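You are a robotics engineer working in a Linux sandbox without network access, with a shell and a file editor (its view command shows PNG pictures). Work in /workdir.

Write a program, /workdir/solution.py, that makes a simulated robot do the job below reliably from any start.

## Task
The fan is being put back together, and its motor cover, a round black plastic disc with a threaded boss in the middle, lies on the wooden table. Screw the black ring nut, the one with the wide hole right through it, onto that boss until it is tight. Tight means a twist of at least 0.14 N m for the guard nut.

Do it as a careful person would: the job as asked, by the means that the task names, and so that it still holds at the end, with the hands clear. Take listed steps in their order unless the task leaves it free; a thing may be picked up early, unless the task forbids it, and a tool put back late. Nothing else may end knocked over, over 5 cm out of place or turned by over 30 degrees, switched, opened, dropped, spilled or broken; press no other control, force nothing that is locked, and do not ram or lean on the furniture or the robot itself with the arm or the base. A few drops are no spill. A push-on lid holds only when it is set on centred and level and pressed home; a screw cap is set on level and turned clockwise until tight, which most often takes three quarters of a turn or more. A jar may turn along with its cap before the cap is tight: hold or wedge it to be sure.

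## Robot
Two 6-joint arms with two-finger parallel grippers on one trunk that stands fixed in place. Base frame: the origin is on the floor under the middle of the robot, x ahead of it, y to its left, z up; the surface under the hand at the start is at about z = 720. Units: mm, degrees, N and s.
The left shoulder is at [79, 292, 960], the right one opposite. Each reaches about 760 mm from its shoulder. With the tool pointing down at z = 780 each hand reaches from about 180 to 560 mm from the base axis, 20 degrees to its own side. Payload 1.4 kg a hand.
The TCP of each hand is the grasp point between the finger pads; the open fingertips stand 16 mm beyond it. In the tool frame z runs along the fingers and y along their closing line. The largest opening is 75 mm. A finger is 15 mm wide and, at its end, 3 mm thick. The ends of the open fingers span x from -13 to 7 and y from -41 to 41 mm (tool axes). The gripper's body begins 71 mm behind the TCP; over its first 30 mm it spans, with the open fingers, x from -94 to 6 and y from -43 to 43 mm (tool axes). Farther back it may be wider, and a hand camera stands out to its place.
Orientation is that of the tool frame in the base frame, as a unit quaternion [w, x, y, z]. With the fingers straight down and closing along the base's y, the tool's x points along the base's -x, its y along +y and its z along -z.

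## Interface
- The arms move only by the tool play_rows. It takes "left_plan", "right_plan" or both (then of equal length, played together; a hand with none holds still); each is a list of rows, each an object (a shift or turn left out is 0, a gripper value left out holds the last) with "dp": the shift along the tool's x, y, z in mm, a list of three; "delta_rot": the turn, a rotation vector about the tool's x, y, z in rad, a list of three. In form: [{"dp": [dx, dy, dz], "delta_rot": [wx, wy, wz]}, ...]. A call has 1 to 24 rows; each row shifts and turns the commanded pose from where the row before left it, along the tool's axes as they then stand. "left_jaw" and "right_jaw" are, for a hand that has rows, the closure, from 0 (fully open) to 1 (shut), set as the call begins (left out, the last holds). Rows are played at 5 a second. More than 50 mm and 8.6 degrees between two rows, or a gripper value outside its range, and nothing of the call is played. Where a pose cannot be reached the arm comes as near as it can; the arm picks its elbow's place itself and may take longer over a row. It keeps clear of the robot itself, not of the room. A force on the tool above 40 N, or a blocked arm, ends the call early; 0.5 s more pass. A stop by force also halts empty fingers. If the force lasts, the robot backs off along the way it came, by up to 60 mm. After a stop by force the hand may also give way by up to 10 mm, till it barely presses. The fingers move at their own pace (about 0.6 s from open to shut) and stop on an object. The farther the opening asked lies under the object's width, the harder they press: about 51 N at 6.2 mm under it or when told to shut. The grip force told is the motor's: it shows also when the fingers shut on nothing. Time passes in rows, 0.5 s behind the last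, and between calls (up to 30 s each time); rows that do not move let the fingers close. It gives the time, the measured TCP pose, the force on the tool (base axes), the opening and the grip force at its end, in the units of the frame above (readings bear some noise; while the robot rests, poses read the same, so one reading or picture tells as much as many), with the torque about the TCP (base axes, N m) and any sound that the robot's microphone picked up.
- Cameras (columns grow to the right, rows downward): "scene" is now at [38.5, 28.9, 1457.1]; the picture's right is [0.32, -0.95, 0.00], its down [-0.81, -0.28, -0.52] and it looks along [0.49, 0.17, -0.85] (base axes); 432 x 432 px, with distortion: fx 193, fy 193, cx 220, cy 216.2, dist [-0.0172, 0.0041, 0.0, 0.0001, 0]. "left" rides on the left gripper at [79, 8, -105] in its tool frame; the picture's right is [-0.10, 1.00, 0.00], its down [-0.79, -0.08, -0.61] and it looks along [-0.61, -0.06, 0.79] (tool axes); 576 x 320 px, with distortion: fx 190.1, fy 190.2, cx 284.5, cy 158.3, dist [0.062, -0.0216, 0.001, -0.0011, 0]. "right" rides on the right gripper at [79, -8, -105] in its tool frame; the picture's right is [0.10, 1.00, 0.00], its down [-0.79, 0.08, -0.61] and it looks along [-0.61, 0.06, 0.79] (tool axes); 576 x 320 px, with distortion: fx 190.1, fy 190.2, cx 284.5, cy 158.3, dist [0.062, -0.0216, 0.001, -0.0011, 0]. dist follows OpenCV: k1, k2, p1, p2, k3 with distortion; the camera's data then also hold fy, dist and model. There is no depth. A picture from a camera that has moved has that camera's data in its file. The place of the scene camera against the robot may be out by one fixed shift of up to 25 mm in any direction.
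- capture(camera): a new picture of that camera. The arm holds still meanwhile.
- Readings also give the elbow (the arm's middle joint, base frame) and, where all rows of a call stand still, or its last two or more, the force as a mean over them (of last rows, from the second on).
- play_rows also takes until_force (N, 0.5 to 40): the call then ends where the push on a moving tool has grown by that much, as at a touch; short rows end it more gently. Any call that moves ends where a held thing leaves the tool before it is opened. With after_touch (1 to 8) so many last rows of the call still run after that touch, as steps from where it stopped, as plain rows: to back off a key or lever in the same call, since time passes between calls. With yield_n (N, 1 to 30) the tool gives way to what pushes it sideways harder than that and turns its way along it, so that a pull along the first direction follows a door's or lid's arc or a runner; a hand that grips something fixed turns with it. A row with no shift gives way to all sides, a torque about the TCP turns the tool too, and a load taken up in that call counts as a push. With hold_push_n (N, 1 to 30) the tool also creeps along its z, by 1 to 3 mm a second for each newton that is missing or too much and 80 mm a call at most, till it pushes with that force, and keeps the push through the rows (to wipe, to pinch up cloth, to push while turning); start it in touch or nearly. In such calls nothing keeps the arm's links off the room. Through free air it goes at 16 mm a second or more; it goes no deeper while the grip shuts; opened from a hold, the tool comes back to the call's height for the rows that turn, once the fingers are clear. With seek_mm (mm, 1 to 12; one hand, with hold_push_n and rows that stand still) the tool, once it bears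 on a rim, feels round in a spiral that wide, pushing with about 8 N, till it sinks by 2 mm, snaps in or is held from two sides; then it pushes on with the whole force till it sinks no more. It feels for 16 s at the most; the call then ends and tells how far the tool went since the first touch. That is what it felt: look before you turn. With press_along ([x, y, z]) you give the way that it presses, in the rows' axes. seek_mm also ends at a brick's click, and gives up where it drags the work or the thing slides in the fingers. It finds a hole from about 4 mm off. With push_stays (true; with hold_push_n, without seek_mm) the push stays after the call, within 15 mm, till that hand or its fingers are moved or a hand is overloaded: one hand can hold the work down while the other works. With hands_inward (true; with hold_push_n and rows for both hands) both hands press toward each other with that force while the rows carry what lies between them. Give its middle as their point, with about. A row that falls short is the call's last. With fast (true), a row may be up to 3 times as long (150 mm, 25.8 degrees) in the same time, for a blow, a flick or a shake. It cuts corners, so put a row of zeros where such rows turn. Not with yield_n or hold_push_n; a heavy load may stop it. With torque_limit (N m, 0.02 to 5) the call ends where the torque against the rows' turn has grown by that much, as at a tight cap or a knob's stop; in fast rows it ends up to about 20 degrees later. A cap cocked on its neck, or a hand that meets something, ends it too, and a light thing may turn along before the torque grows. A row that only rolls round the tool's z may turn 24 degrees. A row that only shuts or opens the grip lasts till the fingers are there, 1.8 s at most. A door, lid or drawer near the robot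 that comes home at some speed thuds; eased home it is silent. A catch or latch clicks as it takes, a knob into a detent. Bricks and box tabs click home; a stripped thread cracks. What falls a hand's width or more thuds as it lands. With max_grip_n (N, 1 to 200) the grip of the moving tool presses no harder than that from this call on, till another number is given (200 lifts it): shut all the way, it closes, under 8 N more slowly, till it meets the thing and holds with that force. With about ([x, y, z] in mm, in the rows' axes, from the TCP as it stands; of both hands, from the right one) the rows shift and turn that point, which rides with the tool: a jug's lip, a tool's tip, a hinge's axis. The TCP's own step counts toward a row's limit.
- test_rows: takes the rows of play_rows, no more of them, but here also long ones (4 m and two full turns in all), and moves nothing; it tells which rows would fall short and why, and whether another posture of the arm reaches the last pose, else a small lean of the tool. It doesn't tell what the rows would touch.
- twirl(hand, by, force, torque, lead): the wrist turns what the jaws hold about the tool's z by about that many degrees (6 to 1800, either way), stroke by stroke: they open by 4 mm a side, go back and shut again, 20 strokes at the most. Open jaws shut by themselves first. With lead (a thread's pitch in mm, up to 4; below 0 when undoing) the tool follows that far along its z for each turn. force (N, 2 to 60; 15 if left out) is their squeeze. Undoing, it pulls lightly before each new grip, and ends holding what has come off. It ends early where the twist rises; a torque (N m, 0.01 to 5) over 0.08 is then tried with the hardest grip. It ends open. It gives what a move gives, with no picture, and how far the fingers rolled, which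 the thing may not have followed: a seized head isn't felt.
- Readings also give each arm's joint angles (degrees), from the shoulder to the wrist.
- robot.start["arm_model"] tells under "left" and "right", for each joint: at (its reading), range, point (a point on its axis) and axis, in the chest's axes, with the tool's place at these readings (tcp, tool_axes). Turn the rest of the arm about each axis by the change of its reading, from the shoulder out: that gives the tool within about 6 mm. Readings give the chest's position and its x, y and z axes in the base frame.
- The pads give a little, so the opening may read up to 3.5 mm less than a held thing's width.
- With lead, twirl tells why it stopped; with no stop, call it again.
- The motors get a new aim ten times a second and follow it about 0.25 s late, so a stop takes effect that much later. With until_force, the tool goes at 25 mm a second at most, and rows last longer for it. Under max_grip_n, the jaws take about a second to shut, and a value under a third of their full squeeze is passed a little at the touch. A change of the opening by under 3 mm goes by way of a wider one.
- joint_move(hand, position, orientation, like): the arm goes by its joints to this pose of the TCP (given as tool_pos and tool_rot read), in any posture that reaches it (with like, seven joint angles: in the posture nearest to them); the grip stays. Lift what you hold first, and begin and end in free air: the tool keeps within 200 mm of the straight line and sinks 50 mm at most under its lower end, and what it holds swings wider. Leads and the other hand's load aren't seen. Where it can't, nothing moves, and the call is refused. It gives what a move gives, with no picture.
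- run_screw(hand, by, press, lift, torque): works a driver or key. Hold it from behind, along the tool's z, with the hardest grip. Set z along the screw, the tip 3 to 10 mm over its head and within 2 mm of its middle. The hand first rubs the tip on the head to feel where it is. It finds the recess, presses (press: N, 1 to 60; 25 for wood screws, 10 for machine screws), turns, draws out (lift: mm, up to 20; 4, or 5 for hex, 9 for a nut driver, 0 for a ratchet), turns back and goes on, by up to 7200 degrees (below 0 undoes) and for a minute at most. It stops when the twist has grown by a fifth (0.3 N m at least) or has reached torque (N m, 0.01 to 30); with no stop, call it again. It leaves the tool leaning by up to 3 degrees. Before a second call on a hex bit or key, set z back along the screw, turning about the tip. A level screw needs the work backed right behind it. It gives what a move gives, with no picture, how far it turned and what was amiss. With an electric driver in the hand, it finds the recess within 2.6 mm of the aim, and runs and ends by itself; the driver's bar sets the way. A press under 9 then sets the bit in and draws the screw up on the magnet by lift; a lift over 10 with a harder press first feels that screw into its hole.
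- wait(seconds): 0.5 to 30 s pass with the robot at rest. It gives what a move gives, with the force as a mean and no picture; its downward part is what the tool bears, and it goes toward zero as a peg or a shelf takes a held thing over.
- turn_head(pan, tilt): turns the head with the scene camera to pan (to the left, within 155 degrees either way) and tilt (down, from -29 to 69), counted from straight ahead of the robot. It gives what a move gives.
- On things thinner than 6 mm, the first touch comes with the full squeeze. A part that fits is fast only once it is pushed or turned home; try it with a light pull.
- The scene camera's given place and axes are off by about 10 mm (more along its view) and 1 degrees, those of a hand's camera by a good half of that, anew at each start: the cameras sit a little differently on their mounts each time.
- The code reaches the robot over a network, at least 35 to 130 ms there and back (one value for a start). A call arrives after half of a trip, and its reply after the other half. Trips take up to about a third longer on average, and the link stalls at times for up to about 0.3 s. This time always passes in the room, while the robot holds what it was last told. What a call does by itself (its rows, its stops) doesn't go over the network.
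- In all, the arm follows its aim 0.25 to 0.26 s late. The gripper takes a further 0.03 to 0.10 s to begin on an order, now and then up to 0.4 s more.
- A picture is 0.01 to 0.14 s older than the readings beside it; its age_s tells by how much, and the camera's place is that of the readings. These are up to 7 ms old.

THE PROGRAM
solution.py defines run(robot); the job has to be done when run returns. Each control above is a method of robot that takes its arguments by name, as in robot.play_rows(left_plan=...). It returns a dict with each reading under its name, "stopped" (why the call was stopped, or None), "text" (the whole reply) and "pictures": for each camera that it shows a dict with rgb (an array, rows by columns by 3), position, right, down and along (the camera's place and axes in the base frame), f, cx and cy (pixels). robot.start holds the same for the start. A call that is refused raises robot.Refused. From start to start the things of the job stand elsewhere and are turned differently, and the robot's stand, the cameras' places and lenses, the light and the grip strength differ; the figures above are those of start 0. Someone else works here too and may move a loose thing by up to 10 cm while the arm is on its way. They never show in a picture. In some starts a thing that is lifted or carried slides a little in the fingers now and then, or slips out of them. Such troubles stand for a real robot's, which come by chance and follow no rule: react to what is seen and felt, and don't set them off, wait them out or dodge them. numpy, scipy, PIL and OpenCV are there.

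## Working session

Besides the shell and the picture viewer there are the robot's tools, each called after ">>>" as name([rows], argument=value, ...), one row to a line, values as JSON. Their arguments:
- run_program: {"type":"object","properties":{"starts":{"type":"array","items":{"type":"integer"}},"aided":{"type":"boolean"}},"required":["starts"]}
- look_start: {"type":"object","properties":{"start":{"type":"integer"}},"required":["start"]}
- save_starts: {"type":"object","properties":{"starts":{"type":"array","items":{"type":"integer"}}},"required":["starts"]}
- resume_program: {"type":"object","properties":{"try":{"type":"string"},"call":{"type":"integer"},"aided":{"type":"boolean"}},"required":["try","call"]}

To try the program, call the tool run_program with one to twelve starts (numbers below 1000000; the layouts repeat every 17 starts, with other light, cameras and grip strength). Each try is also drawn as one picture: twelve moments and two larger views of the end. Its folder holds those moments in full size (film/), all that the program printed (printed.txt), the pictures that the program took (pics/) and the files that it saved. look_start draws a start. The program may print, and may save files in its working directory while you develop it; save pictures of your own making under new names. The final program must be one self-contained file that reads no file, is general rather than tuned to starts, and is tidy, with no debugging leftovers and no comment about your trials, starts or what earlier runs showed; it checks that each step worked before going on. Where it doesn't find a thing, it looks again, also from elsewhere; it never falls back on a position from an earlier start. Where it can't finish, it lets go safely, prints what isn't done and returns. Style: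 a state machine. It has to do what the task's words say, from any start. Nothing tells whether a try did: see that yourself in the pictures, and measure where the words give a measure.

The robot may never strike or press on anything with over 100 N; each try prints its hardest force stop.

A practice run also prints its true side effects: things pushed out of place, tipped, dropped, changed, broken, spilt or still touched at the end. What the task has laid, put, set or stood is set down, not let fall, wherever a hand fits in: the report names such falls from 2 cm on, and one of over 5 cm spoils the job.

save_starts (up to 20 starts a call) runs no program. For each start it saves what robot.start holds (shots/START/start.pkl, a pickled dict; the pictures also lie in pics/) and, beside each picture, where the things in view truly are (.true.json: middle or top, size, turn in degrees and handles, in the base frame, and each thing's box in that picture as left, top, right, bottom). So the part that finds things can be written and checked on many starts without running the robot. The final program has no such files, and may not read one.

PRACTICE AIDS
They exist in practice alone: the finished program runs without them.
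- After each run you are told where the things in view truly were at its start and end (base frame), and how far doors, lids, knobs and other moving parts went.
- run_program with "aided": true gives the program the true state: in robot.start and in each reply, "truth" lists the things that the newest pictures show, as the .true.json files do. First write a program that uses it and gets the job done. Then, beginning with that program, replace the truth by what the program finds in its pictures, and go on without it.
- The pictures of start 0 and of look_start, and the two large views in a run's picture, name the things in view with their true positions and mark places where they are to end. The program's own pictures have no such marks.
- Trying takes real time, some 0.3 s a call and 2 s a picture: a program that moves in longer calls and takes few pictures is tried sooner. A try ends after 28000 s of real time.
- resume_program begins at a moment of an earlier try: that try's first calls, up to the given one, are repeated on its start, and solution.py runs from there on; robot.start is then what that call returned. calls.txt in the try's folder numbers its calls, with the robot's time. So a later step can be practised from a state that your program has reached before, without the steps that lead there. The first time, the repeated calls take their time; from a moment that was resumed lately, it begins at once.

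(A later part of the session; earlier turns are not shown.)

```bash
cd /workdir && sed -n 400,800p solution.py
```

```text
        """How well a nut in each of these poses on the cover explains what stands out against the table."""
        def shell(grown):
            angles = np.radians(np.arange(0, 360, 10))
            points = np.vstack([circle(NUT_FLANGE + grown, 1, angles),
                                circle(NUT_BODY + 0.7 * grown, NUT_HEIGHT + 0.7 * grown, angles)])
            return self.project(cover([rest(points) for rest in rests]))

        self.hide_cover(cover)
        inner, outer = shell(-2), shell(2.5)
        step = self.sample(self.log_tone, outer) - self.sample(self.log_tone, inner)
        bare = self.sample(self.brown, inner) > 0.6 * np.median(self.brownness(cover(cylinder(80, 0, 0))))
        return (self.sees(inner) * np.where(bare, -1, np.tanh(2 * np.maximum(step, 0)))).sum(1)

    def measure_mount(self, tool, width):
        """How the camera really sits against its given place, from where it sees the fingers."""
        fingers = finger_outline(width)
        shifts = lattice((14, 1.4), (14, 1.4), (27, 3)) @ self.camera.R.T
        seen = self.search(lambda eye: fingers, tool, shifts, contrast=0.3)
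        seen, support, _ = self.fit(lambda eye: fingers, seen, slack_deg=(0.4, 0.4, 0.4))
        return self.camera.inv() @ tool @ seen.inv() @ self.camera, support


# ---------------------------------------------------------------- arms

class Chain:
    """An arm's kinematics, from the model that the robot gives."""

    WEIGHTS = np.array([1.0, 1.0, 1.0, 500.0, 500.0, 500.0])  # Of a miss in mm and in radians.

    def __init__(self, start, side):
        model = start["arm_model"][side]
        chest = Pose(start["chest position"], np.array(start["chest axes"], float).T)
        self.used = [i for i, (low, high) in enumerate(model["range"]) if high > low]
        self.count = len(model["range"])
        self.home = np.radians(model["at"])[self.used]
        self.limits = np.radians(model["range"])[self.used]
        self.limits[ELBOW, 0] = np.radians(28)  # Keeps it short of stretched.
        self.points = chest(np.array(model["point"])[self.used])
        self.axes = unit(np.array(model["axis"])[self.used] @ chest.R.T)
        self.tool = chest @ Pose(model["tcp"], rot(rotvec(np.array(model["tool_axes"], float).T)))

    def forward(self, angles):
        link, points, axes = Pose(), [], []
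        for point, axis, turn in zip(self.points, self.axes, rot(self.axes * (angles - self.home)[:, None])):
            points.append(link(point))
            axes.append(link.R @ axis)
            link = link @ Pose(point - turn @ point, turn)
        tool = link @ self.tool
        return tool, np.vstack([np.cross(axes, tool.p - np.array(points)).T, np.array(axes).T])

    def solve(self, target):
        """Joint angles for this pose, or for one a little short of it with the elbow at its limit; else None."""
        angles = self.home.copy()

        def damped_step():
            return np.linalg.solve(jacobian.T @ jacobian + 25 * np.eye(len(angles)), jacobian.T @ miss)

        for _ in range(30):
            tool, jacobian = self.forward(angles)
            miss = np.r_[target.p - tool.p, rotvec(target.R @ tool.R.T)] * self.WEIGHTS
            jacobian *= self.WEIGHTS[:, None]
            step = damped_step()
            if angles[ELBOW] <= self.limits[ELBOW, 0] and step[ELBOW] < 0:
                jacobian[:, ELBOW] = 0
                step = damped_step()
            if np.abs(step).max() < 1e-4:
                break
            angles += step * min(1, 0.5 / np.abs(step).max())
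            angles[ELBOW] = max(angles[ELBOW], self.limits[ELBOW, 0])
        return angles if np.linalg.norm(miss) < 15 else None

    def all_joints(self, angles):
        readings = np.zeros(self.count)
        readings[self.used] = np.degrees(angles)
        return readings.tolist()

    def margin(self, target):
        """Degrees left to the nearest joint limit at this pose; negative if it is out of reach."""
        angles = self.solve(target)
        if angles is None:
            return -90.0
        return np.degrees(min((angles - self.limits[:, 0]).min(), (self.limits[:, 1] - angles).min()))

    def bearing(self, point):
        return np.degrees(np.arctan2(*(point[:2] - self.points[0, :2])[::-1]))

    def distance(self, point):
        return np.linalg.norm(point[:2] - self.points[0, :2])


class Setback(Exception):
    """A step did not end as it should have."""


class Arm:
    """One soft arm with its camera. Its aim runs ahead of the wanted pose by what sag, friction and load take."""

    STIFFNESS = np.array([80.0, 80.0, 80.0, 20.0, 10.0, 10.0])  # N m a radian
    FRICTION = np.radians([0.2, 0.65, 0.35, 0.3, 0.3, 0.25])
    MAX_TRAIL = 110.0  # The robot stops an arm as blocked that trails its aim by much more.

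    def __init__(self, robot, side):
        self.robot, self.side = robot, side
        self.chain = Chain(robot.start, side)
        self.read(robot.start)
        self.camera_to_tool = View(robot.start["pictures"][side]).camera.inv() @ self.tool
        self.mount, self.mount_support = Pose(), 0.0
        self.aim = self.wanted = self.tool
        self.sag, self.lead, self.push = np.zeros(6), np.zeros(6), np.zeros(3)

    def read(self, reply):
        w, x, y, z = reply[f"{self.side}_tool_rot"]
        self.tool = Pose(reply[f"{self.side}_tool_pos"], Rotation.from_quat([x, y, z, w]).as_matrix())
        self.width = reply[f"{self.side}_width"]
        self.force = np.array(reply[f"{self.side}_force"])
        self.torque = np.array(reply[f"{self.side}_torque"])

    @property
    def holds_nut(self):
        return 2 * NUT_BODY - 5 < self.width < 2 * NUT_RIB + 3

    def look(self):
        picture = self.robot.capture(camera=self.side)["pictures"][self.side]
        plain = View(picture)
        self.tool = plain.camera @ self.camera_to_tool
        if self.mount_support < 0.93 and not self.holds_nut:
            mount, support = plain.measure_mount(self.tool, self.width)
            if support > max(self.mount_support, 0.5):
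                self.mount, self.mount_support = mount, support
        view = View(picture, self.mount)
        view.hide_fingers(self.tool, self.width)
        return view

    def angles_at(self, pose):
        angles = self.chain.solve(pose)
        if angles is None:
            raise Setback(f"a pose is out of the {self.side} arm's reach")
        return angles

    def aim_for(self, angles, push):
        tool, jacobian = self.chain.forward(angles)
        give = jacobian.T @ np.r_[push, np.cross(tool.R @ GRIP_POINT, push)] / 1000 / self.STIFFNESS
        give /= max(1, np.linalg.norm(jacobian[:3] @ give) / self.MAX_TRAIL)
        return self.chain.forward(angles + self.sag + self.lead + give)[0]

    def heading(self, pose):
        bearing = self.chain.bearing(pose.p)
        return bearing + wrap(heading_of(pose) - bearing)

    def path(self, start, end, step, turn_step):
        """Poses on a straight way, the hand turning the way round that the wrist allows."""
        shift, swing = end.p - start.p, self.heading(end) - self.heading(start)
        tilt = rotvec((spin(swing) @ start.R).T @ end.R)
        turn = abs(swing) + np.degrees(np.linalg.norm(tilt))
        count = int(max(np.linalg.norm(shift) / step, turn / turn_step)) + 1
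        return [Pose(start.p + share * shift, spin(share * swing) @ start.R @ rot(share * tilt))
                for share in np.arange(1, count + 1) / count]

    def plan(self, aims):
        steps = [before.inv() @ after for before, after in zip([self.aim] + aims, aims)]
        return {f"{self.side}_plan": [{"dp": s.p.tolist(), "delta_rot": rotvec(s.R).tolist()} for s in steps]}

    def take(self, reply, aim):
        """Read a move's reply, and raise if the move did not get to its aim."""
        self.read(reply)
        self.aim = aim
        trouble = reply["stopped"] or next((key for key in reply if "out of reach" in key), None)
        if trouble:
            self.break_off(trouble)

    def break_off(self, reason):
        """Take the measured pose and force as the new point of departure, and raise."""
        self.wanted, self.sag, self.lead = self.tool, np.zeros(6), np.zeros(6)
        self.push = -UP * (self.force[2] if self.force[2] > 8 else 0)
        self.aim = self.aim_for(self.angles_at(self.tool), self.push)
        raise Setback(reason)

    def follow(self, path, push=None, **options):
        """Play a path of wanted poses, while the push changes evenly to the one given."""
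        angles = [self.angles_at(pose) for pose in [self.wanted] + path]
        pushes = np.linspace(self.push, self.push if push is None else push, len(angles))
        aims = [self.aim]
        for before, now, force in zip(angles, angles[1:], pushes[1:]):
            self.lead = np.clip(self.lead + 4 * (now - before), -self.FRICTION, self.FRICTION)
            aims += self.path(aims[-1], self.aim_for(now, force), 48, 8.4)
        aims = aims[1:] + aims[-1:]
        self.wanted, self.push = path[-1], pushes[-1]
        for first in range(0, len(aims), 24):
            part = aims[first:first + 24]
            self.take(self.robot.play_rows(**self.plan(part), **options), part[-1])

    def learn_sag(self):
        angles = self.angles_at(self.wanted)
        sag = self.sag + 0.8 * (angles - self.angles_at(self.tool))
        jacobian = self.chain.forward(angles)[1] * self.chain.WEIGHTS[:, None]
        self.sag = lsq_linear(jacobian, jacobian @ sag, bounds=(-0.05, 0.05)).x

    def move(self, target, step=20.0):
        """Move through free air, and give the hand the longer to settle the more the elbow has bent."""
        bend = np.degrees(abs(self.angles_at(target)[ELBOW] - self.angles_at(self.wanted)[ELBOW]))
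        self.follow(self.path(self.wanted, target, step, 7) + [target] * int(bend / 8), np.zeros(3))
        if np.linalg.norm(self.tool.p - target.p) > 20:
            self.break_off(f"the {self.side} hand is held back")
        self.learn_sag()

    def glide(self, target, push):
        """Move slowly in touch with something, where a miss tells nothing about the sag."""
        self.follow(self.path(self.wanted, target, 1.5, 3), push)

    def travel(self, target):
        """Go by the joints from one pose in free air to another."""
        x, y, z, w = Rotation.from_matrix(target.R).as_quat().tolist()
        like = self.chain.all_joints(self.angles_at(target))
        self.take(self.robot.joint_move(hand=self.side, position=target.p.tolist(), orientation=[w, x, y, z],
                                        like=like), target)
        self.wanted, self.sag, self.lead = target, np.zeros(6), np.zeros(6)
        self.read(self.robot.wait(seconds=1.5))

    def press(self, push):
        self.follow([self.tool] * 4, push)

    def lower(self):
        """Sink until what the hand holds rests on something."""
        while self.tool.p[2] < self.wanted.p[2] + 10 and self.wanted(GRIP_POINT)[2] > TABLE_Z - 10:
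            self.glide(self.wanted.shifted(-6 * UP), np.zeros(3))
        self.press(-6 * UP)

    def shut(self):
        self.follow([self.wanted] * 5, **{f"{self.side}_jaw": 1.0})

    def let_go(self):
        if self.push.any():
            self.press(np.zeros(3))
        if self.width < 72:
            self.follow([self.wanted] * 4, **{f"{self.side}_jaw": 0.0})

    def park(self):
        """Let go, rise and go to where the arm hides little from the scene camera."""
        self.let_go()
        rise = TABLE_Z + 110 - self.tool.p[2]
        if rise > 15:
            self.move(self.tool.shifted(UP * min(rise, 40)), 12)
            self.move(self.lookout(self.wanted.p * (1, 1, 0) + UP * TABLE_Z, heading_of(self.wanted)))
        rest = grasp(np.r_[self.chain.points[0, :2], TABLE_Z] + (240, 0, 230), 0, 0)
        if np.linalg.norm(self.wanted.p - rest.p) > 1:
            self.travel(rest)

    def reaches(self, poses, pressing=()):
        """Whether the arm can take all these poses, and press down at those named."""
        if min(self.chain.margin(pose) for pose in poses) < 3:
            return False
        aims = [self.aim_for(self.angles_at(pose), -UP * TURN_PUSH) for pose in pressing] + poses
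        return "fall short" not in self.robot.test_rows(**self.plan(aims))["text"]

    def free_headings(self, cover, lean):
        """The longest unbroken run of headings at which the hand can work on the boss."""
        runs = [[]]
        for heading in self.chain.bearing(cover.p) + np.arange(-110, 111, 10):
            pose = cover @ grasp(UP * (ON_THREAD + 5), heading, lean)
            near, far = pose.shifted(-5 * AHEAD), pose.shifted(5 * AHEAD)
            if self.chain.margin(far) > 3 and self.reaches([near, near.shifted(UP * 40)], pressing=[near]):
                runs[-1].append(heading)
            else:
                runs.append([])
        return max(runs, key=len)

    def lookout(self, place, heading=None):
        """A pose in free air from which the hand's camera sees this place on the table."""
        bearing = self.chain.bearing(place)
        headings = bearing + np.array([0, 30, -30, 60, -60, 90, -90]) if heading is None else [heading]
        for short in (0, 40, 80, 120):
            point = place + spin(bearing) @ (-short, 0, 105)
            for lean in LEANS:
                for pose in (grasp(point, each, lean) for each in headings):
                    if self.reaches([pose, pose.shifted(-10 * AHEAD)]):
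                        return pose
        raise Setback(f"the {self.side} hand cannot get over the place")


# ---------------------------------------------------------------- the job

class Job:
    """A state machine: each state does one step, checks it, and returns the next state."""

    def __init__(self, robot):
        self.robot = robot
        self.arms = [Arm(robot, "right"), Arm(robot, "left")]
        self.fell_short = None  # The arm that last could not take the nut to the boss.
        self.cover = self.nut = None  # Where the working arm last saw them lying.
        self.held = None  # The nut's pose in the tool frame while it is carried.
        self.rest = None  # The nut's pose in the cover's frame while it is on the cover.
        self.touching = self.threaded = False  # Whether the held nut has met the boss, and the thread has taken.
        self.wood = None  # The brownness of the table in the working arm's camera.
        self.lean = self.headings = None  # How the hand can work on the boss.
        self.planned_at = None  # Where the cover lay when these were chosen for the longest strokes.
        self.flats = 0.0  # A heading at which the pads come between the nut's ribs.
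        self.twists = [0.08] * 4
        self.room_made = self.setbacks = 0

    def run(self):
        state = self.survey
        for _ in range(MAX_STEPS):
            try:
                state = state()
            except (Setback, self.robot.Refused) as trouble:
                print(f"Setback in {state.__name__}: {trouble}")
                self.setbacks += 1
                state = self.recover
            if state is None:
                return
            if self.setbacks >= MAX_SETBACKS:
                break
        self.give_up()

    # Seeing

    def see_nut(self, view, guess, span):
        nut, support, visible = view.measure_nut(guess, span)
        if support < 0.55 or visible < 0.3 or not (self.held or self.rest or lies_flat(nut)):
            raise Setback("the nut is not where it was expected")
        return nut

    def see_cover(self, span):
        """Measure the cover afresh, past the nut, and return the view."""
        view = self.arm.look()
        past = view.copy()
        if self.held:
            past.hide((self.arm.tool @ self.held)(cylinder(NUT_RIB + 1, 0, NUT_HEIGHT)))
        elif self.rest and span < 20:
            past.hide((self.cover @ self.rest)(cylinder(NUT_RIB + 1, 0, NUT_HEIGHT)))
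        cover, support, visible = past.measure_cover(self.cover, span)
        if support < 0.6 or visible < 0.2 or not lies_flat(cover):
            raise Setback("the cover is not where it was expected")
        self.cover = cover
        return view

    def see_nut_and_cover(self, span):
        """Measure the cover under the nut. A nut at the rim shows its own outline, but may hide the cover's."""
        if np.linalg.norm(self.rest.p[:2]) < COVER_RIM - NUT_HOLE:
            self.see_cover(span)
            return
        with suppress(Setback):
            view = self.see_cover(span)
            view.hide_cover(self.cover)
            self.rest = self.cover.inv() @ self.see_nut(view, self.cover @ self.rest, 9)

    def views_of_table(self):
        """Views of the work place: from the head first, then from either hand."""
        for pan, tilt in ((0, 60), (-25, 52), (25, 52)):
            self.robot.turn_head(pan=pan, tilt=tilt)
            yield View(self.robot.capture(camera="scene")["pictures"]["scene"])
        for arm in self.arms:
            arm.travel(grasp(WORK_CENTRE + (-60, 0.3 * arm.chain.points[0, 1], 200), 0, 7))
            view = arm.look()
            arm.park()
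            yield view

    def nut_has_slid(self, view):
        """Check the held nut's outline against the table, and measure it afresh if it is off."""
        if not self.arm.holds_nut:
            raise Setback("the nut slipped out of the fingers")
        view.hide_cover(self.cover)
        expected = self.arm.tool @ self.held
        _, support, visible = view.fit(ribbed_nut_outline, expected, 0.01, (0.01, 0.01, 0.01), (2,))
        if support > 0.7 or visible < 0.2:
            return False
        self.held = self.arm.tool.inv() @ self.see_nut(view, expected, 12)
        return True

    # Places and poses

    def nut_on_cover(self):
        """The held nut's place in the cover's frame."""
        return (self.cover.inv() @ self.arm.tool @ self.held).p

    def hold_over(self, place, point, heading):
        """The tool pose that holds the nut level at this point of place."""
        hand = self.held.inv()
        return place @ Pose(point, spin(heading - heading_of(hand))) @ hand

    def spare_places(self):
        """Places to put the nut down: on its way to the cover, then round the cover."""
        way = (self.nut.p - self.cover.p) * (1, 1, 0)
        offsets = [unit(way) * gap for gap in np.arange(np.linalg.norm(way), 110, -15)]
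        offsets += [spin(angle) @ unit(way) * 135 for angle in range(0, 360, 40)]
        return [Pose(self.cover.p + offset) for offset in offsets]

    def relay_places(self):
        """Places where the nut can wait for the arm nearest to the cover, the easiest first."""
        taker = min(self.arms, key=lambda arm: arm.chain.distance(self.cover.p))

        def effort(place):
            stretch = max(abs(arm.chain.distance(place.p) - EASY_REACH) for arm in (self.arm, taker))
            return stretch + 0.3 * np.linalg.norm(place.p - self.nut.p)

        return sorted(self.spare_places(), key=effort)

    def choose_grip(self):
        """Heading and lean for gripping the nut between its ribs, such that it can be taken as far as needed."""
        arm, nut = self.arm, self.nut
```

```bash
cd /workdir && sed -n 800,1174p solution.py
```

```text
        arm, nut = self.arm, self.nut
        bearing = arm.chain.bearing(nut.p)
        # A grip with much reach to spare comes first, because a stretched arm is the least exact.
        beyond = [nut.shifted(spin(bearing) @ (spare * AHEAD)) for spare in (14, 6)]
        headings = sorted(range(-180, 181, 60), key=lambda heading: abs(heading + heading_of(nut) - bearing))[:3]
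        grips = [(heading, lean) for place, lean, heading in product(beyond, LEANS, headings)
                 if arm.reaches([place @ grasp(UP * height, heading, lean) for height in (5, 58)])]
        if not grips:
            raise Setback("the nut is out of reach")
        for lean, alike in groupby(grips, key=lambda grip: grip[1]):
            if len(arm.free_headings(self.cover, lean)) > LEAST_STROKE:
                return next(alike)
        for place, (heading, lean) in product(self.relay_places(), grips):
            if arm.chain.margin(grasp(place.p + (8, 0, 50), arm.chain.bearing(place.p), lean)) > 3:
                return heading, lean
        return grips[0]

    # States: fetching the nut

    def survey(self):
        for arm in sorted(self.arms, key=lambda arm: arm.tool.p[2]):
            arm.park()
        self.cover = self.nut = self.held = self.planned_at = None
        self.touching = False
        if not self.threaded:
            self.rest = None
        for view in self.views_of_table():
            self.cover = self.cover or view.spot_cover()
            if self.cover and self.threaded:
                return self.choose_turning_arm
            self.nut = self.nut or view.spot_nut()
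            if self.cover and self.nut:
                return self.inspect_parts
        if not self.cover:
            raise Setback("the cover is nowhere to be seen")
        return self.search_cover

    def inspect_parts(self):
        """Choose the arm that fetches the nut, and let it look at both parts from close by."""
        def effort(arm):
            to_nut, to_cover = arm.chain.distance(self.nut.p), arm.chain.distance(self.cover.p)
            if max(to_nut, to_cover) > REACH:
                return 2000 + to_nut
            return max(to_nut, to_cover) + 0.3 * to_cover + 500 * (arm is self.fell_short)

        self.arm = arm = min(self.arms, key=effort)
        if arm.chain.distance(self.cover.p) < REACH + 40:
            arm.travel(arm.lookout(self.cover.p))
            self.see_cover(45)
        arm.travel(arm.lookout(self.nut.p))
        view = arm.look()
        self.nut = self.see_nut(view, self.nut, 45)
        self.wood = np.median(view.brownness(self.nut(cylinder(55, 0, 0))))
        return self.pick

    def pick(self):
        arm = self.arm
        heading, lean = self.choose_grip()
        for height, step, span in ((58, 15, 25), (34, 10, 10), (21, 6, 6), (9, 5, 6)):
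            arm.move(self.nut @ grasp(UP * height, heading, lean), step)
            self.nut = self.see_nut(arm.look(), self.nut, span)
        arm.shut()
        if not arm.holds_nut:
            raise Setback("the fingers missed the nut")
        self.held = arm.tool.inv() @ self.nut
        arm.move(arm.wanted.shifted(UP * 27), 10)
        view = arm.look()
        self.held = arm.tool.inv() @ self.see_nut(view, arm.tool @ self.held, 9)
        arm.move(self.hold_over(self.nut, UP * CARRY_HEIGHT, heading), 10)
        return self.carry

    def carry(self):
        """Bring the nut to the cover's side, check how it sits in the fingers, and lift it over the boss."""
        arm = self.arm
        self.lean = lean_of(self.held.inv())
        self.headings = arm.free_headings(self.cover, self.lean) if -10 < self.lean < max(LEANS) + 4 else []
        if len(self.headings) < LEAST_STROKE:
            return self.hand_on
        heading = np.mean(self.headings)
        # From these sides the camera sees most of both outlines.
        sides = [spin(heading + angle) @ (90 * AHEAD) for angle in (-120, -90, -60, 60, 90, 120)]
        sides = [side for side in sorted(sides, key=lambda side: -side @ self.nut_on_cover())
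                 if arm.reaches([self.hold_over(self.cover, side + UP * CARRY_HEIGHT, heading)])]
        if not sides:
            return self.hand_on
        arm.move(self.hold_over(self.cover, sides[0] + UP * CARRY_HEIGHT, heading))
        self.nut_has_slid(self.see_cover(25))
        for share in (0.7, 0):
            arm.move(self.hold_over(self.cover, share * sides[0] + UP * CARRY_HEIGHT, heading), 15)
            if self.nut_has_slid(self.see_cover(12)):
                return self.carry
        return self.hook_on

    def hand_on(self):
        """The boss is out of reach with this grip: put the nut down nearer to it, to be fetched again."""
        self.fell_short = self.arm
        return self.put_down(self.relay_places())

    def put_down(self, places):
        """Set the held nut on the first of these places where the table, seen from beside it, is bare."""
        arm = self.arm
        lean = np.clip(lean_of(self.held.inv()), min(LEANS), max(LEANS))
        for place in places:
            heading = arm.chain.bearing(place.p)
            over, down = (grasp(place.p + UP * (height + NUT_HEIGHT / 2), heading, lean)
                          for height in (CARRY_HEIGHT, -15))
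            sides = [over.shifted(spin(heading + angle) @ (95 * AHEAD)) for angle in (-110, 110)]
            sides = [side for side in sides if arm.reaches([side, over, down])]
            if not sides:
                continue
            arm.move(min(sides, key=lambda side: np.linalg.norm(side.p - arm.tool.p)))
            view = arm.look()
            view.hide((arm.tool @ self.held)(cylinder(NUT_RIB + 3, -3, NUT_HEIGHT)))
            ground = view.brownness(place(np.vstack([circle(radius, 0, CLOCK) for radius in range(10, 60, 9)])))
            if len(ground) > 40 and np.mean(ground > 0.6 * self.wood) > 0.95:
                arm.move(over)
                arm.lower()
                self.held = None
                return self.survey
        raise Setback("there is no free place to put the nut down")

    # States: setting the nut on

    def hook_on(self):
        """Tip the nut, lower its low side past the boss, and draw it home with a turning rub."""
        arm = self.arm
        heading = heading_of(self.cover.inv() @ arm.tool)

        def tipped(low, height, offset, turn):
            place = Pose(UP * height + low * offset, rot(np.cross(UP, low) * np.radians(HOOK_TILT)))
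            return self.hold_over(self.cover @ place, np.zeros(3), heading + turn)

        sides = [low for low in (spin(heading + angle) @ AHEAD for angle in (0, 90, 180, 270))
                 if arm.reaches([tipped(low, height, 0, turn) for height, turn in product((40, 24), (-10, 10))])]
        if not sides:
            return self.hand_on
        low = sides[self.setbacks % len(sides)]
        self.touching = True
        for height in (40, 37):
            arm.move(tipped(low, height, 3, -10), 3)
            self.see_cover(12)
        arm.glide(tipped(low, 31, 3, -10), -self.cover.axis)
        self.see_cover(20)
        origin, rubs = self.cover.p, [(4, 10), (7, -10), (10, 10), (13, -10), (13, 10)]
        while self.nut_on_cover()[2] > HOOKED:
            if not rubs:
                raise Setback("the nut does not go over the boss")
            draw, turn = rubs.pop(0)
            # A cover that comes along is already caught: draw less and press more.
            dragged = np.clip((origin - self.cover.p) @ low, 0, draw)
            arm.glide(tipped(low, 29, dragged - draw, turn), -(2 + 0.4 * dragged) * self.cover.axis)
            self.see_cover(20)
        return self.set_level

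    def set_level(self):
        """Level the nut and lower it on to the start of the thread."""
        arm = self.arm
        heading = heading_of(self.cover.inv() @ arm.tool)
        for turn, push in ((0, 5), (-8, 8), (0, 10)):
            arm.glide(self.hold_over(self.cover, UP * ON_THREAD, heading + turn), -push * self.cover.axis)
            self.see_cover(20)
            if self.nut_on_cover()[2] < ON_THREAD + 2.5 and arm.holds_nut:
                self.held, self.rest, self.threaded = None, Pose(UP * ON_THREAD), True
                return self.turn
        raise Setback("the nut does not sink to the thread")

    # States: screwing

    def stroke(self):
        """Press the nut down and turn it clockwise till the arm runs out of room or the twist rises.

        Returns the angle turned and whether the twist says tight.
        """
        arm, cover = self.arm, self.cover
        hand, push = cover.inv() @ arm.tool, -TURN_PUSH * cover.axis
        room = arm.heading(arm.tool) - self.headings[0]
        turned, tight = 0, False
        arm.press(push)
        while turned < room and arm.holds_nut and not tight:
            rise = max(self.twists[-2:]) - np.median(self.twists)
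            step = min(np.interp(rise, (0.05, 0.1, 0.2, 0.3), (15, 5, 2, 0.5)), room - turned + 0.1)
            if self.rest.p[2] - PITCH * turned / 360 < SEATED + 1.5:
                step = min(step, 2 + turned, 5)
            angles = turned + step * np.array([1, 2, 3]) / 3
            try:
                arm.follow([cover @ Pose(-UP * PITCH * angle / 360, spin(-angle)) @ hand for angle in angles], push)
            except Setback:
                if turned < 25:
                    raise
                break
            turned += step
            self.twists.append(arm.torque @ cover.axis)
            rises = self.twists[-13:] - np.median(self.twists)
            tight = min(rises[-2:]) > SHARP_TWIST or np.median(rises) > LASTING_TWIST
        arm.press(np.zeros(3))
        return turned, tight

    def turn(self):
        """Make one stroke, and check by the nut's height that it runs down the thread and is tight on its seat."""
        arm = self.arm
        turned, tight = self.stroke()
        if not arm.holds_nut:
            raise Setback("the fingers lost the nut")
        self.flats = heading_of(arm.tool) + (30 if arm.width > 2 * NUT_FLANGE else 0)
        seen = self.see_cover(15).measure_nut_height(self.cover)
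        height = seen or max(self.rest.p[2] - PITCH * turned / 360, SEATED)
        self.rest = Pose(UP * height)
        if height > ON_THREAD + 3 or (tight and height > SEATED + 2):
            self.threaded = False
            raise Setback("the nut does not run down the thread")
        if tight:
            return self.finish
        if self.planned_at is None or np.linalg.norm(self.cover.p - self.planned_at) > 8:
            return self.choose_turning_arm
        return self.regrip

    def lift_off(self):
        self.arm.let_go()
        self.arm.move(self.arm.wanted.shifted(self.cover.axis * 30), 10)

    def choose_turning_arm(self):
        """Choose the arm and lean with the longest strokes, and bring that hand over the boss."""
        best = (None, None, [])
        for lean, arm in product(LEANS, sorted(self.arms, key=lambda arm: arm is not self.arm)):
            # An upright hand cannot see how high the nut sits, so it is the last choice.
            if len(best[2]) >= (LONG_STROKE if lean > 10 else SHORT_STROKE):
                break
            headings = arm.free_headings(self.cover, lean)
            if len(headings) > len(best[2]):
                best = (arm, lean, headings)
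        arm, self.lean, self.headings = best
        cramped = len(self.headings) < (SHORT_STROKE if self.room_made else LONG_STROKE)
        if cramped and self.arm.holds_nut and self.room_made < 30:
            return self.make_room
        if len(self.headings) < LEAST_STROKE:
            raise Setback("no hand has room to turn the nut")
        if self.arm.holds_nut and arm is self.arm:
            self.lift_off()
        else:
            self.arm.park()
            self.arm = arm
            arm.travel(arm.lookout(self.cover.p, np.mean(self.headings)))
            self.see_cover(45)
            self.headings = arm.free_headings(self.cover, self.lean)
        self.planned_at = self.cover.p
        return self.regrip if len(self.headings) >= LEAST_STROKE else self.choose_turning_arm

    def make_room(self):
        """Slide the cover a little, by its nut, towards the middle of the work place."""
        self.room_made += 15
        shift = self.cover.R @ (15 * unit((WORK_CENTRE - self.cover.p) * (1, 1, 0)))
        self.arm.move(self.arm.wanted.shifted(shift), 4)
        self.cover = self.cover.shifted(shift)
        self.see_cover(15)
        return self.choose_turning_arm

    def grip_pose(self, above, heading, lean):
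        """A tool pose over the nut on the cover; a tilted nut is gripped deeper."""
        middle = self.rest(UP * NUT_HEIGHT / 2)
        deeper = min(angle_between(self.rest.axis, UP) / 4, 7)
        return self.cover @ grasp(middle + UP * (above - deeper), heading, lean)

    def grip_on_cover(self, heading, lean):
        """Come down on the nut where it is on the cover, guided by the cover's outline, and grip it."""
        arm = self.arm
        for above, step, look in ((30, 20, True), (19, 5, not self.threaded), (10, 5, True), (1, 5, False)):
            arm.move(self.grip_pose(above, heading, lean), step)
            if look:
                self.see_nut_and_cover(15)
        arm.shut()
        if not arm.holds_nut:
            self.threaded = False
            raise Setback("the fingers missed the nut on the cover")
        self.see_nut_and_cover(10)

    def regrip(self):
        """Let go, swing back over the nut and take it again between its ribs."""
        if self.arm.holds_nut:
            self.lift_off()
        first, last = self.headings[0], self.headings[-1] + 2
        heading = last - (last - self.flats) % 60
        self.grip_on_cover(heading if heading > first + 20 else last, self.lean)
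        return self.turn

    def finish(self):
        self.lift_off()
        self.arm.park()
        print("Done: the nut is screwed down tight on the cover.")

    # States: after a setback

    def recover(self):
        """Get the hand empty without dropping or dragging anything, and start afresh."""
        if not (self.held and self.arm.holds_nut):
            return self.survey
        if not self.touching:
            return self.put_down(self.spare_places())
        return self.back_away if self.nut_on_cover()[2] > HOOKED else self.survey

    def back_away(self):
        """Lift the nut off the cover for a new try, or set it back if the cover comes along."""
        arm, before = self.arm, self.nut_on_cover()[2]
        lift = max(CARRY_HEIGHT + 3 - before, 14)
        arm.press(np.zeros(3))
        for _ in range(2):
            arm.move(arm.wanted.shifted(UP * lift / 2), 3)
        self.touching = False
        self.see_cover(25)
        if self.nut_on_cover()[2] > before + lift / 2:
            return self.carry
        arm.lower()
        self.held = None
        return self.survey

    def search_cover(self):
        """The nut is not on the bare table: look across the cover, from low down, for its outline."""
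        choices = [(arm, arm.free_headings(self.cover, lean)) for arm, lean in product(self.arms, (LOW_LEAN, 10))]
        self.arm, headings = max(choices, key=lambda choice: len(choice[1]))
        if not headings:
            raise Setback("no hand can look across the cover")
        arm = self.arm
        arm.travel(arm.lookout(self.cover.p, np.mean(headings)))
        view = self.see_cover(45)
        self.wood = np.median(view.brownness(self.cover(cylinder(80, 0, 0))))
        rests = resting_poses()
        ratings = view.rate_rests(self.cover, rests)
        for heading in np.linspace(headings[0], headings[-1], 4):
            for lean in range(LOW_LEAN, 9, -5):
                pose = self.cover @ grasp(UP * (COVER_HEIGHT + NUT_RIB), heading, lean)
                if arm.reaches([pose, pose.shifted(-8 * AHEAD)]):
                    with suppress(Setback):
                        arm.move(pose)
                        ratings += self.see_cover(20).rate_rests(self.cover, rests)
                    break
        if ratings.max() < 10:
            raise Setback("the nut is nowhere to be seen")
        self.rest = rests[ratings.argmax()]
        self.threaded = np.linalg.norm(self.rest.p[:2]) < 0.3
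        return self.choose_turning_arm if self.threaded else self.pick_off_cover

    def pick_off_cover(self):
        """Grip the tilted nut across its slope, as nearly along its axis as the arm allows."""
        arm, outward = self.arm, heading_of(self.rest)

        def awkwardness(grip):
            off = wrap(grip[0] - outward)
            skew = lean_of(self.rest.inv() @ grasp(self.rest.p, *grip)) - LEANS[0]
            # Facing inward, the camera sees a nut near the rim against the black cover.
            blind = np.linalg.norm(self.rest.p[:2]) if abs(off) > 90 else 0
            return abs(skew) + 2 * abs(wrap(off, 180)) + 3 * max(blind - 35, 0)

        for grip in sorted(product(outward + np.array([0, 180, 30, -30, 150, -150]), LEANS), key=awkwardness):
            over = self.grip_pose(65 - self.rest.p[2], *grip)
            if arm.reaches([self.grip_pose(0, *grip).shifted(6 * AHEAD), over]):
                arm.move(over)
                self.see_cover(15)
                self.grip_on_cover(*grip)
                self.nut, self.rest = self.cover @ self.rest, None
                self.held = arm.tool.inv() @ self.nut
                return self.back_away
        raise Setback("the nut cannot be gripped where it lies")

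    def give_up(self):
        """Set down what is held, clear the hands away, and tell what is left to do."""
        if self.held and self.arm.holds_nut:
            with suppress(Setback, self.robot.Refused):
                self.arm.lower()
        for arm in self.arms:
            with suppress(Setback, self.robot.Refused):
                arm.park()
        print("Not done: the nut is", "on the boss, but not tight." if self.threaded else "not screwed on the boss.")


def run(robot):
    Job(robot).run()
```

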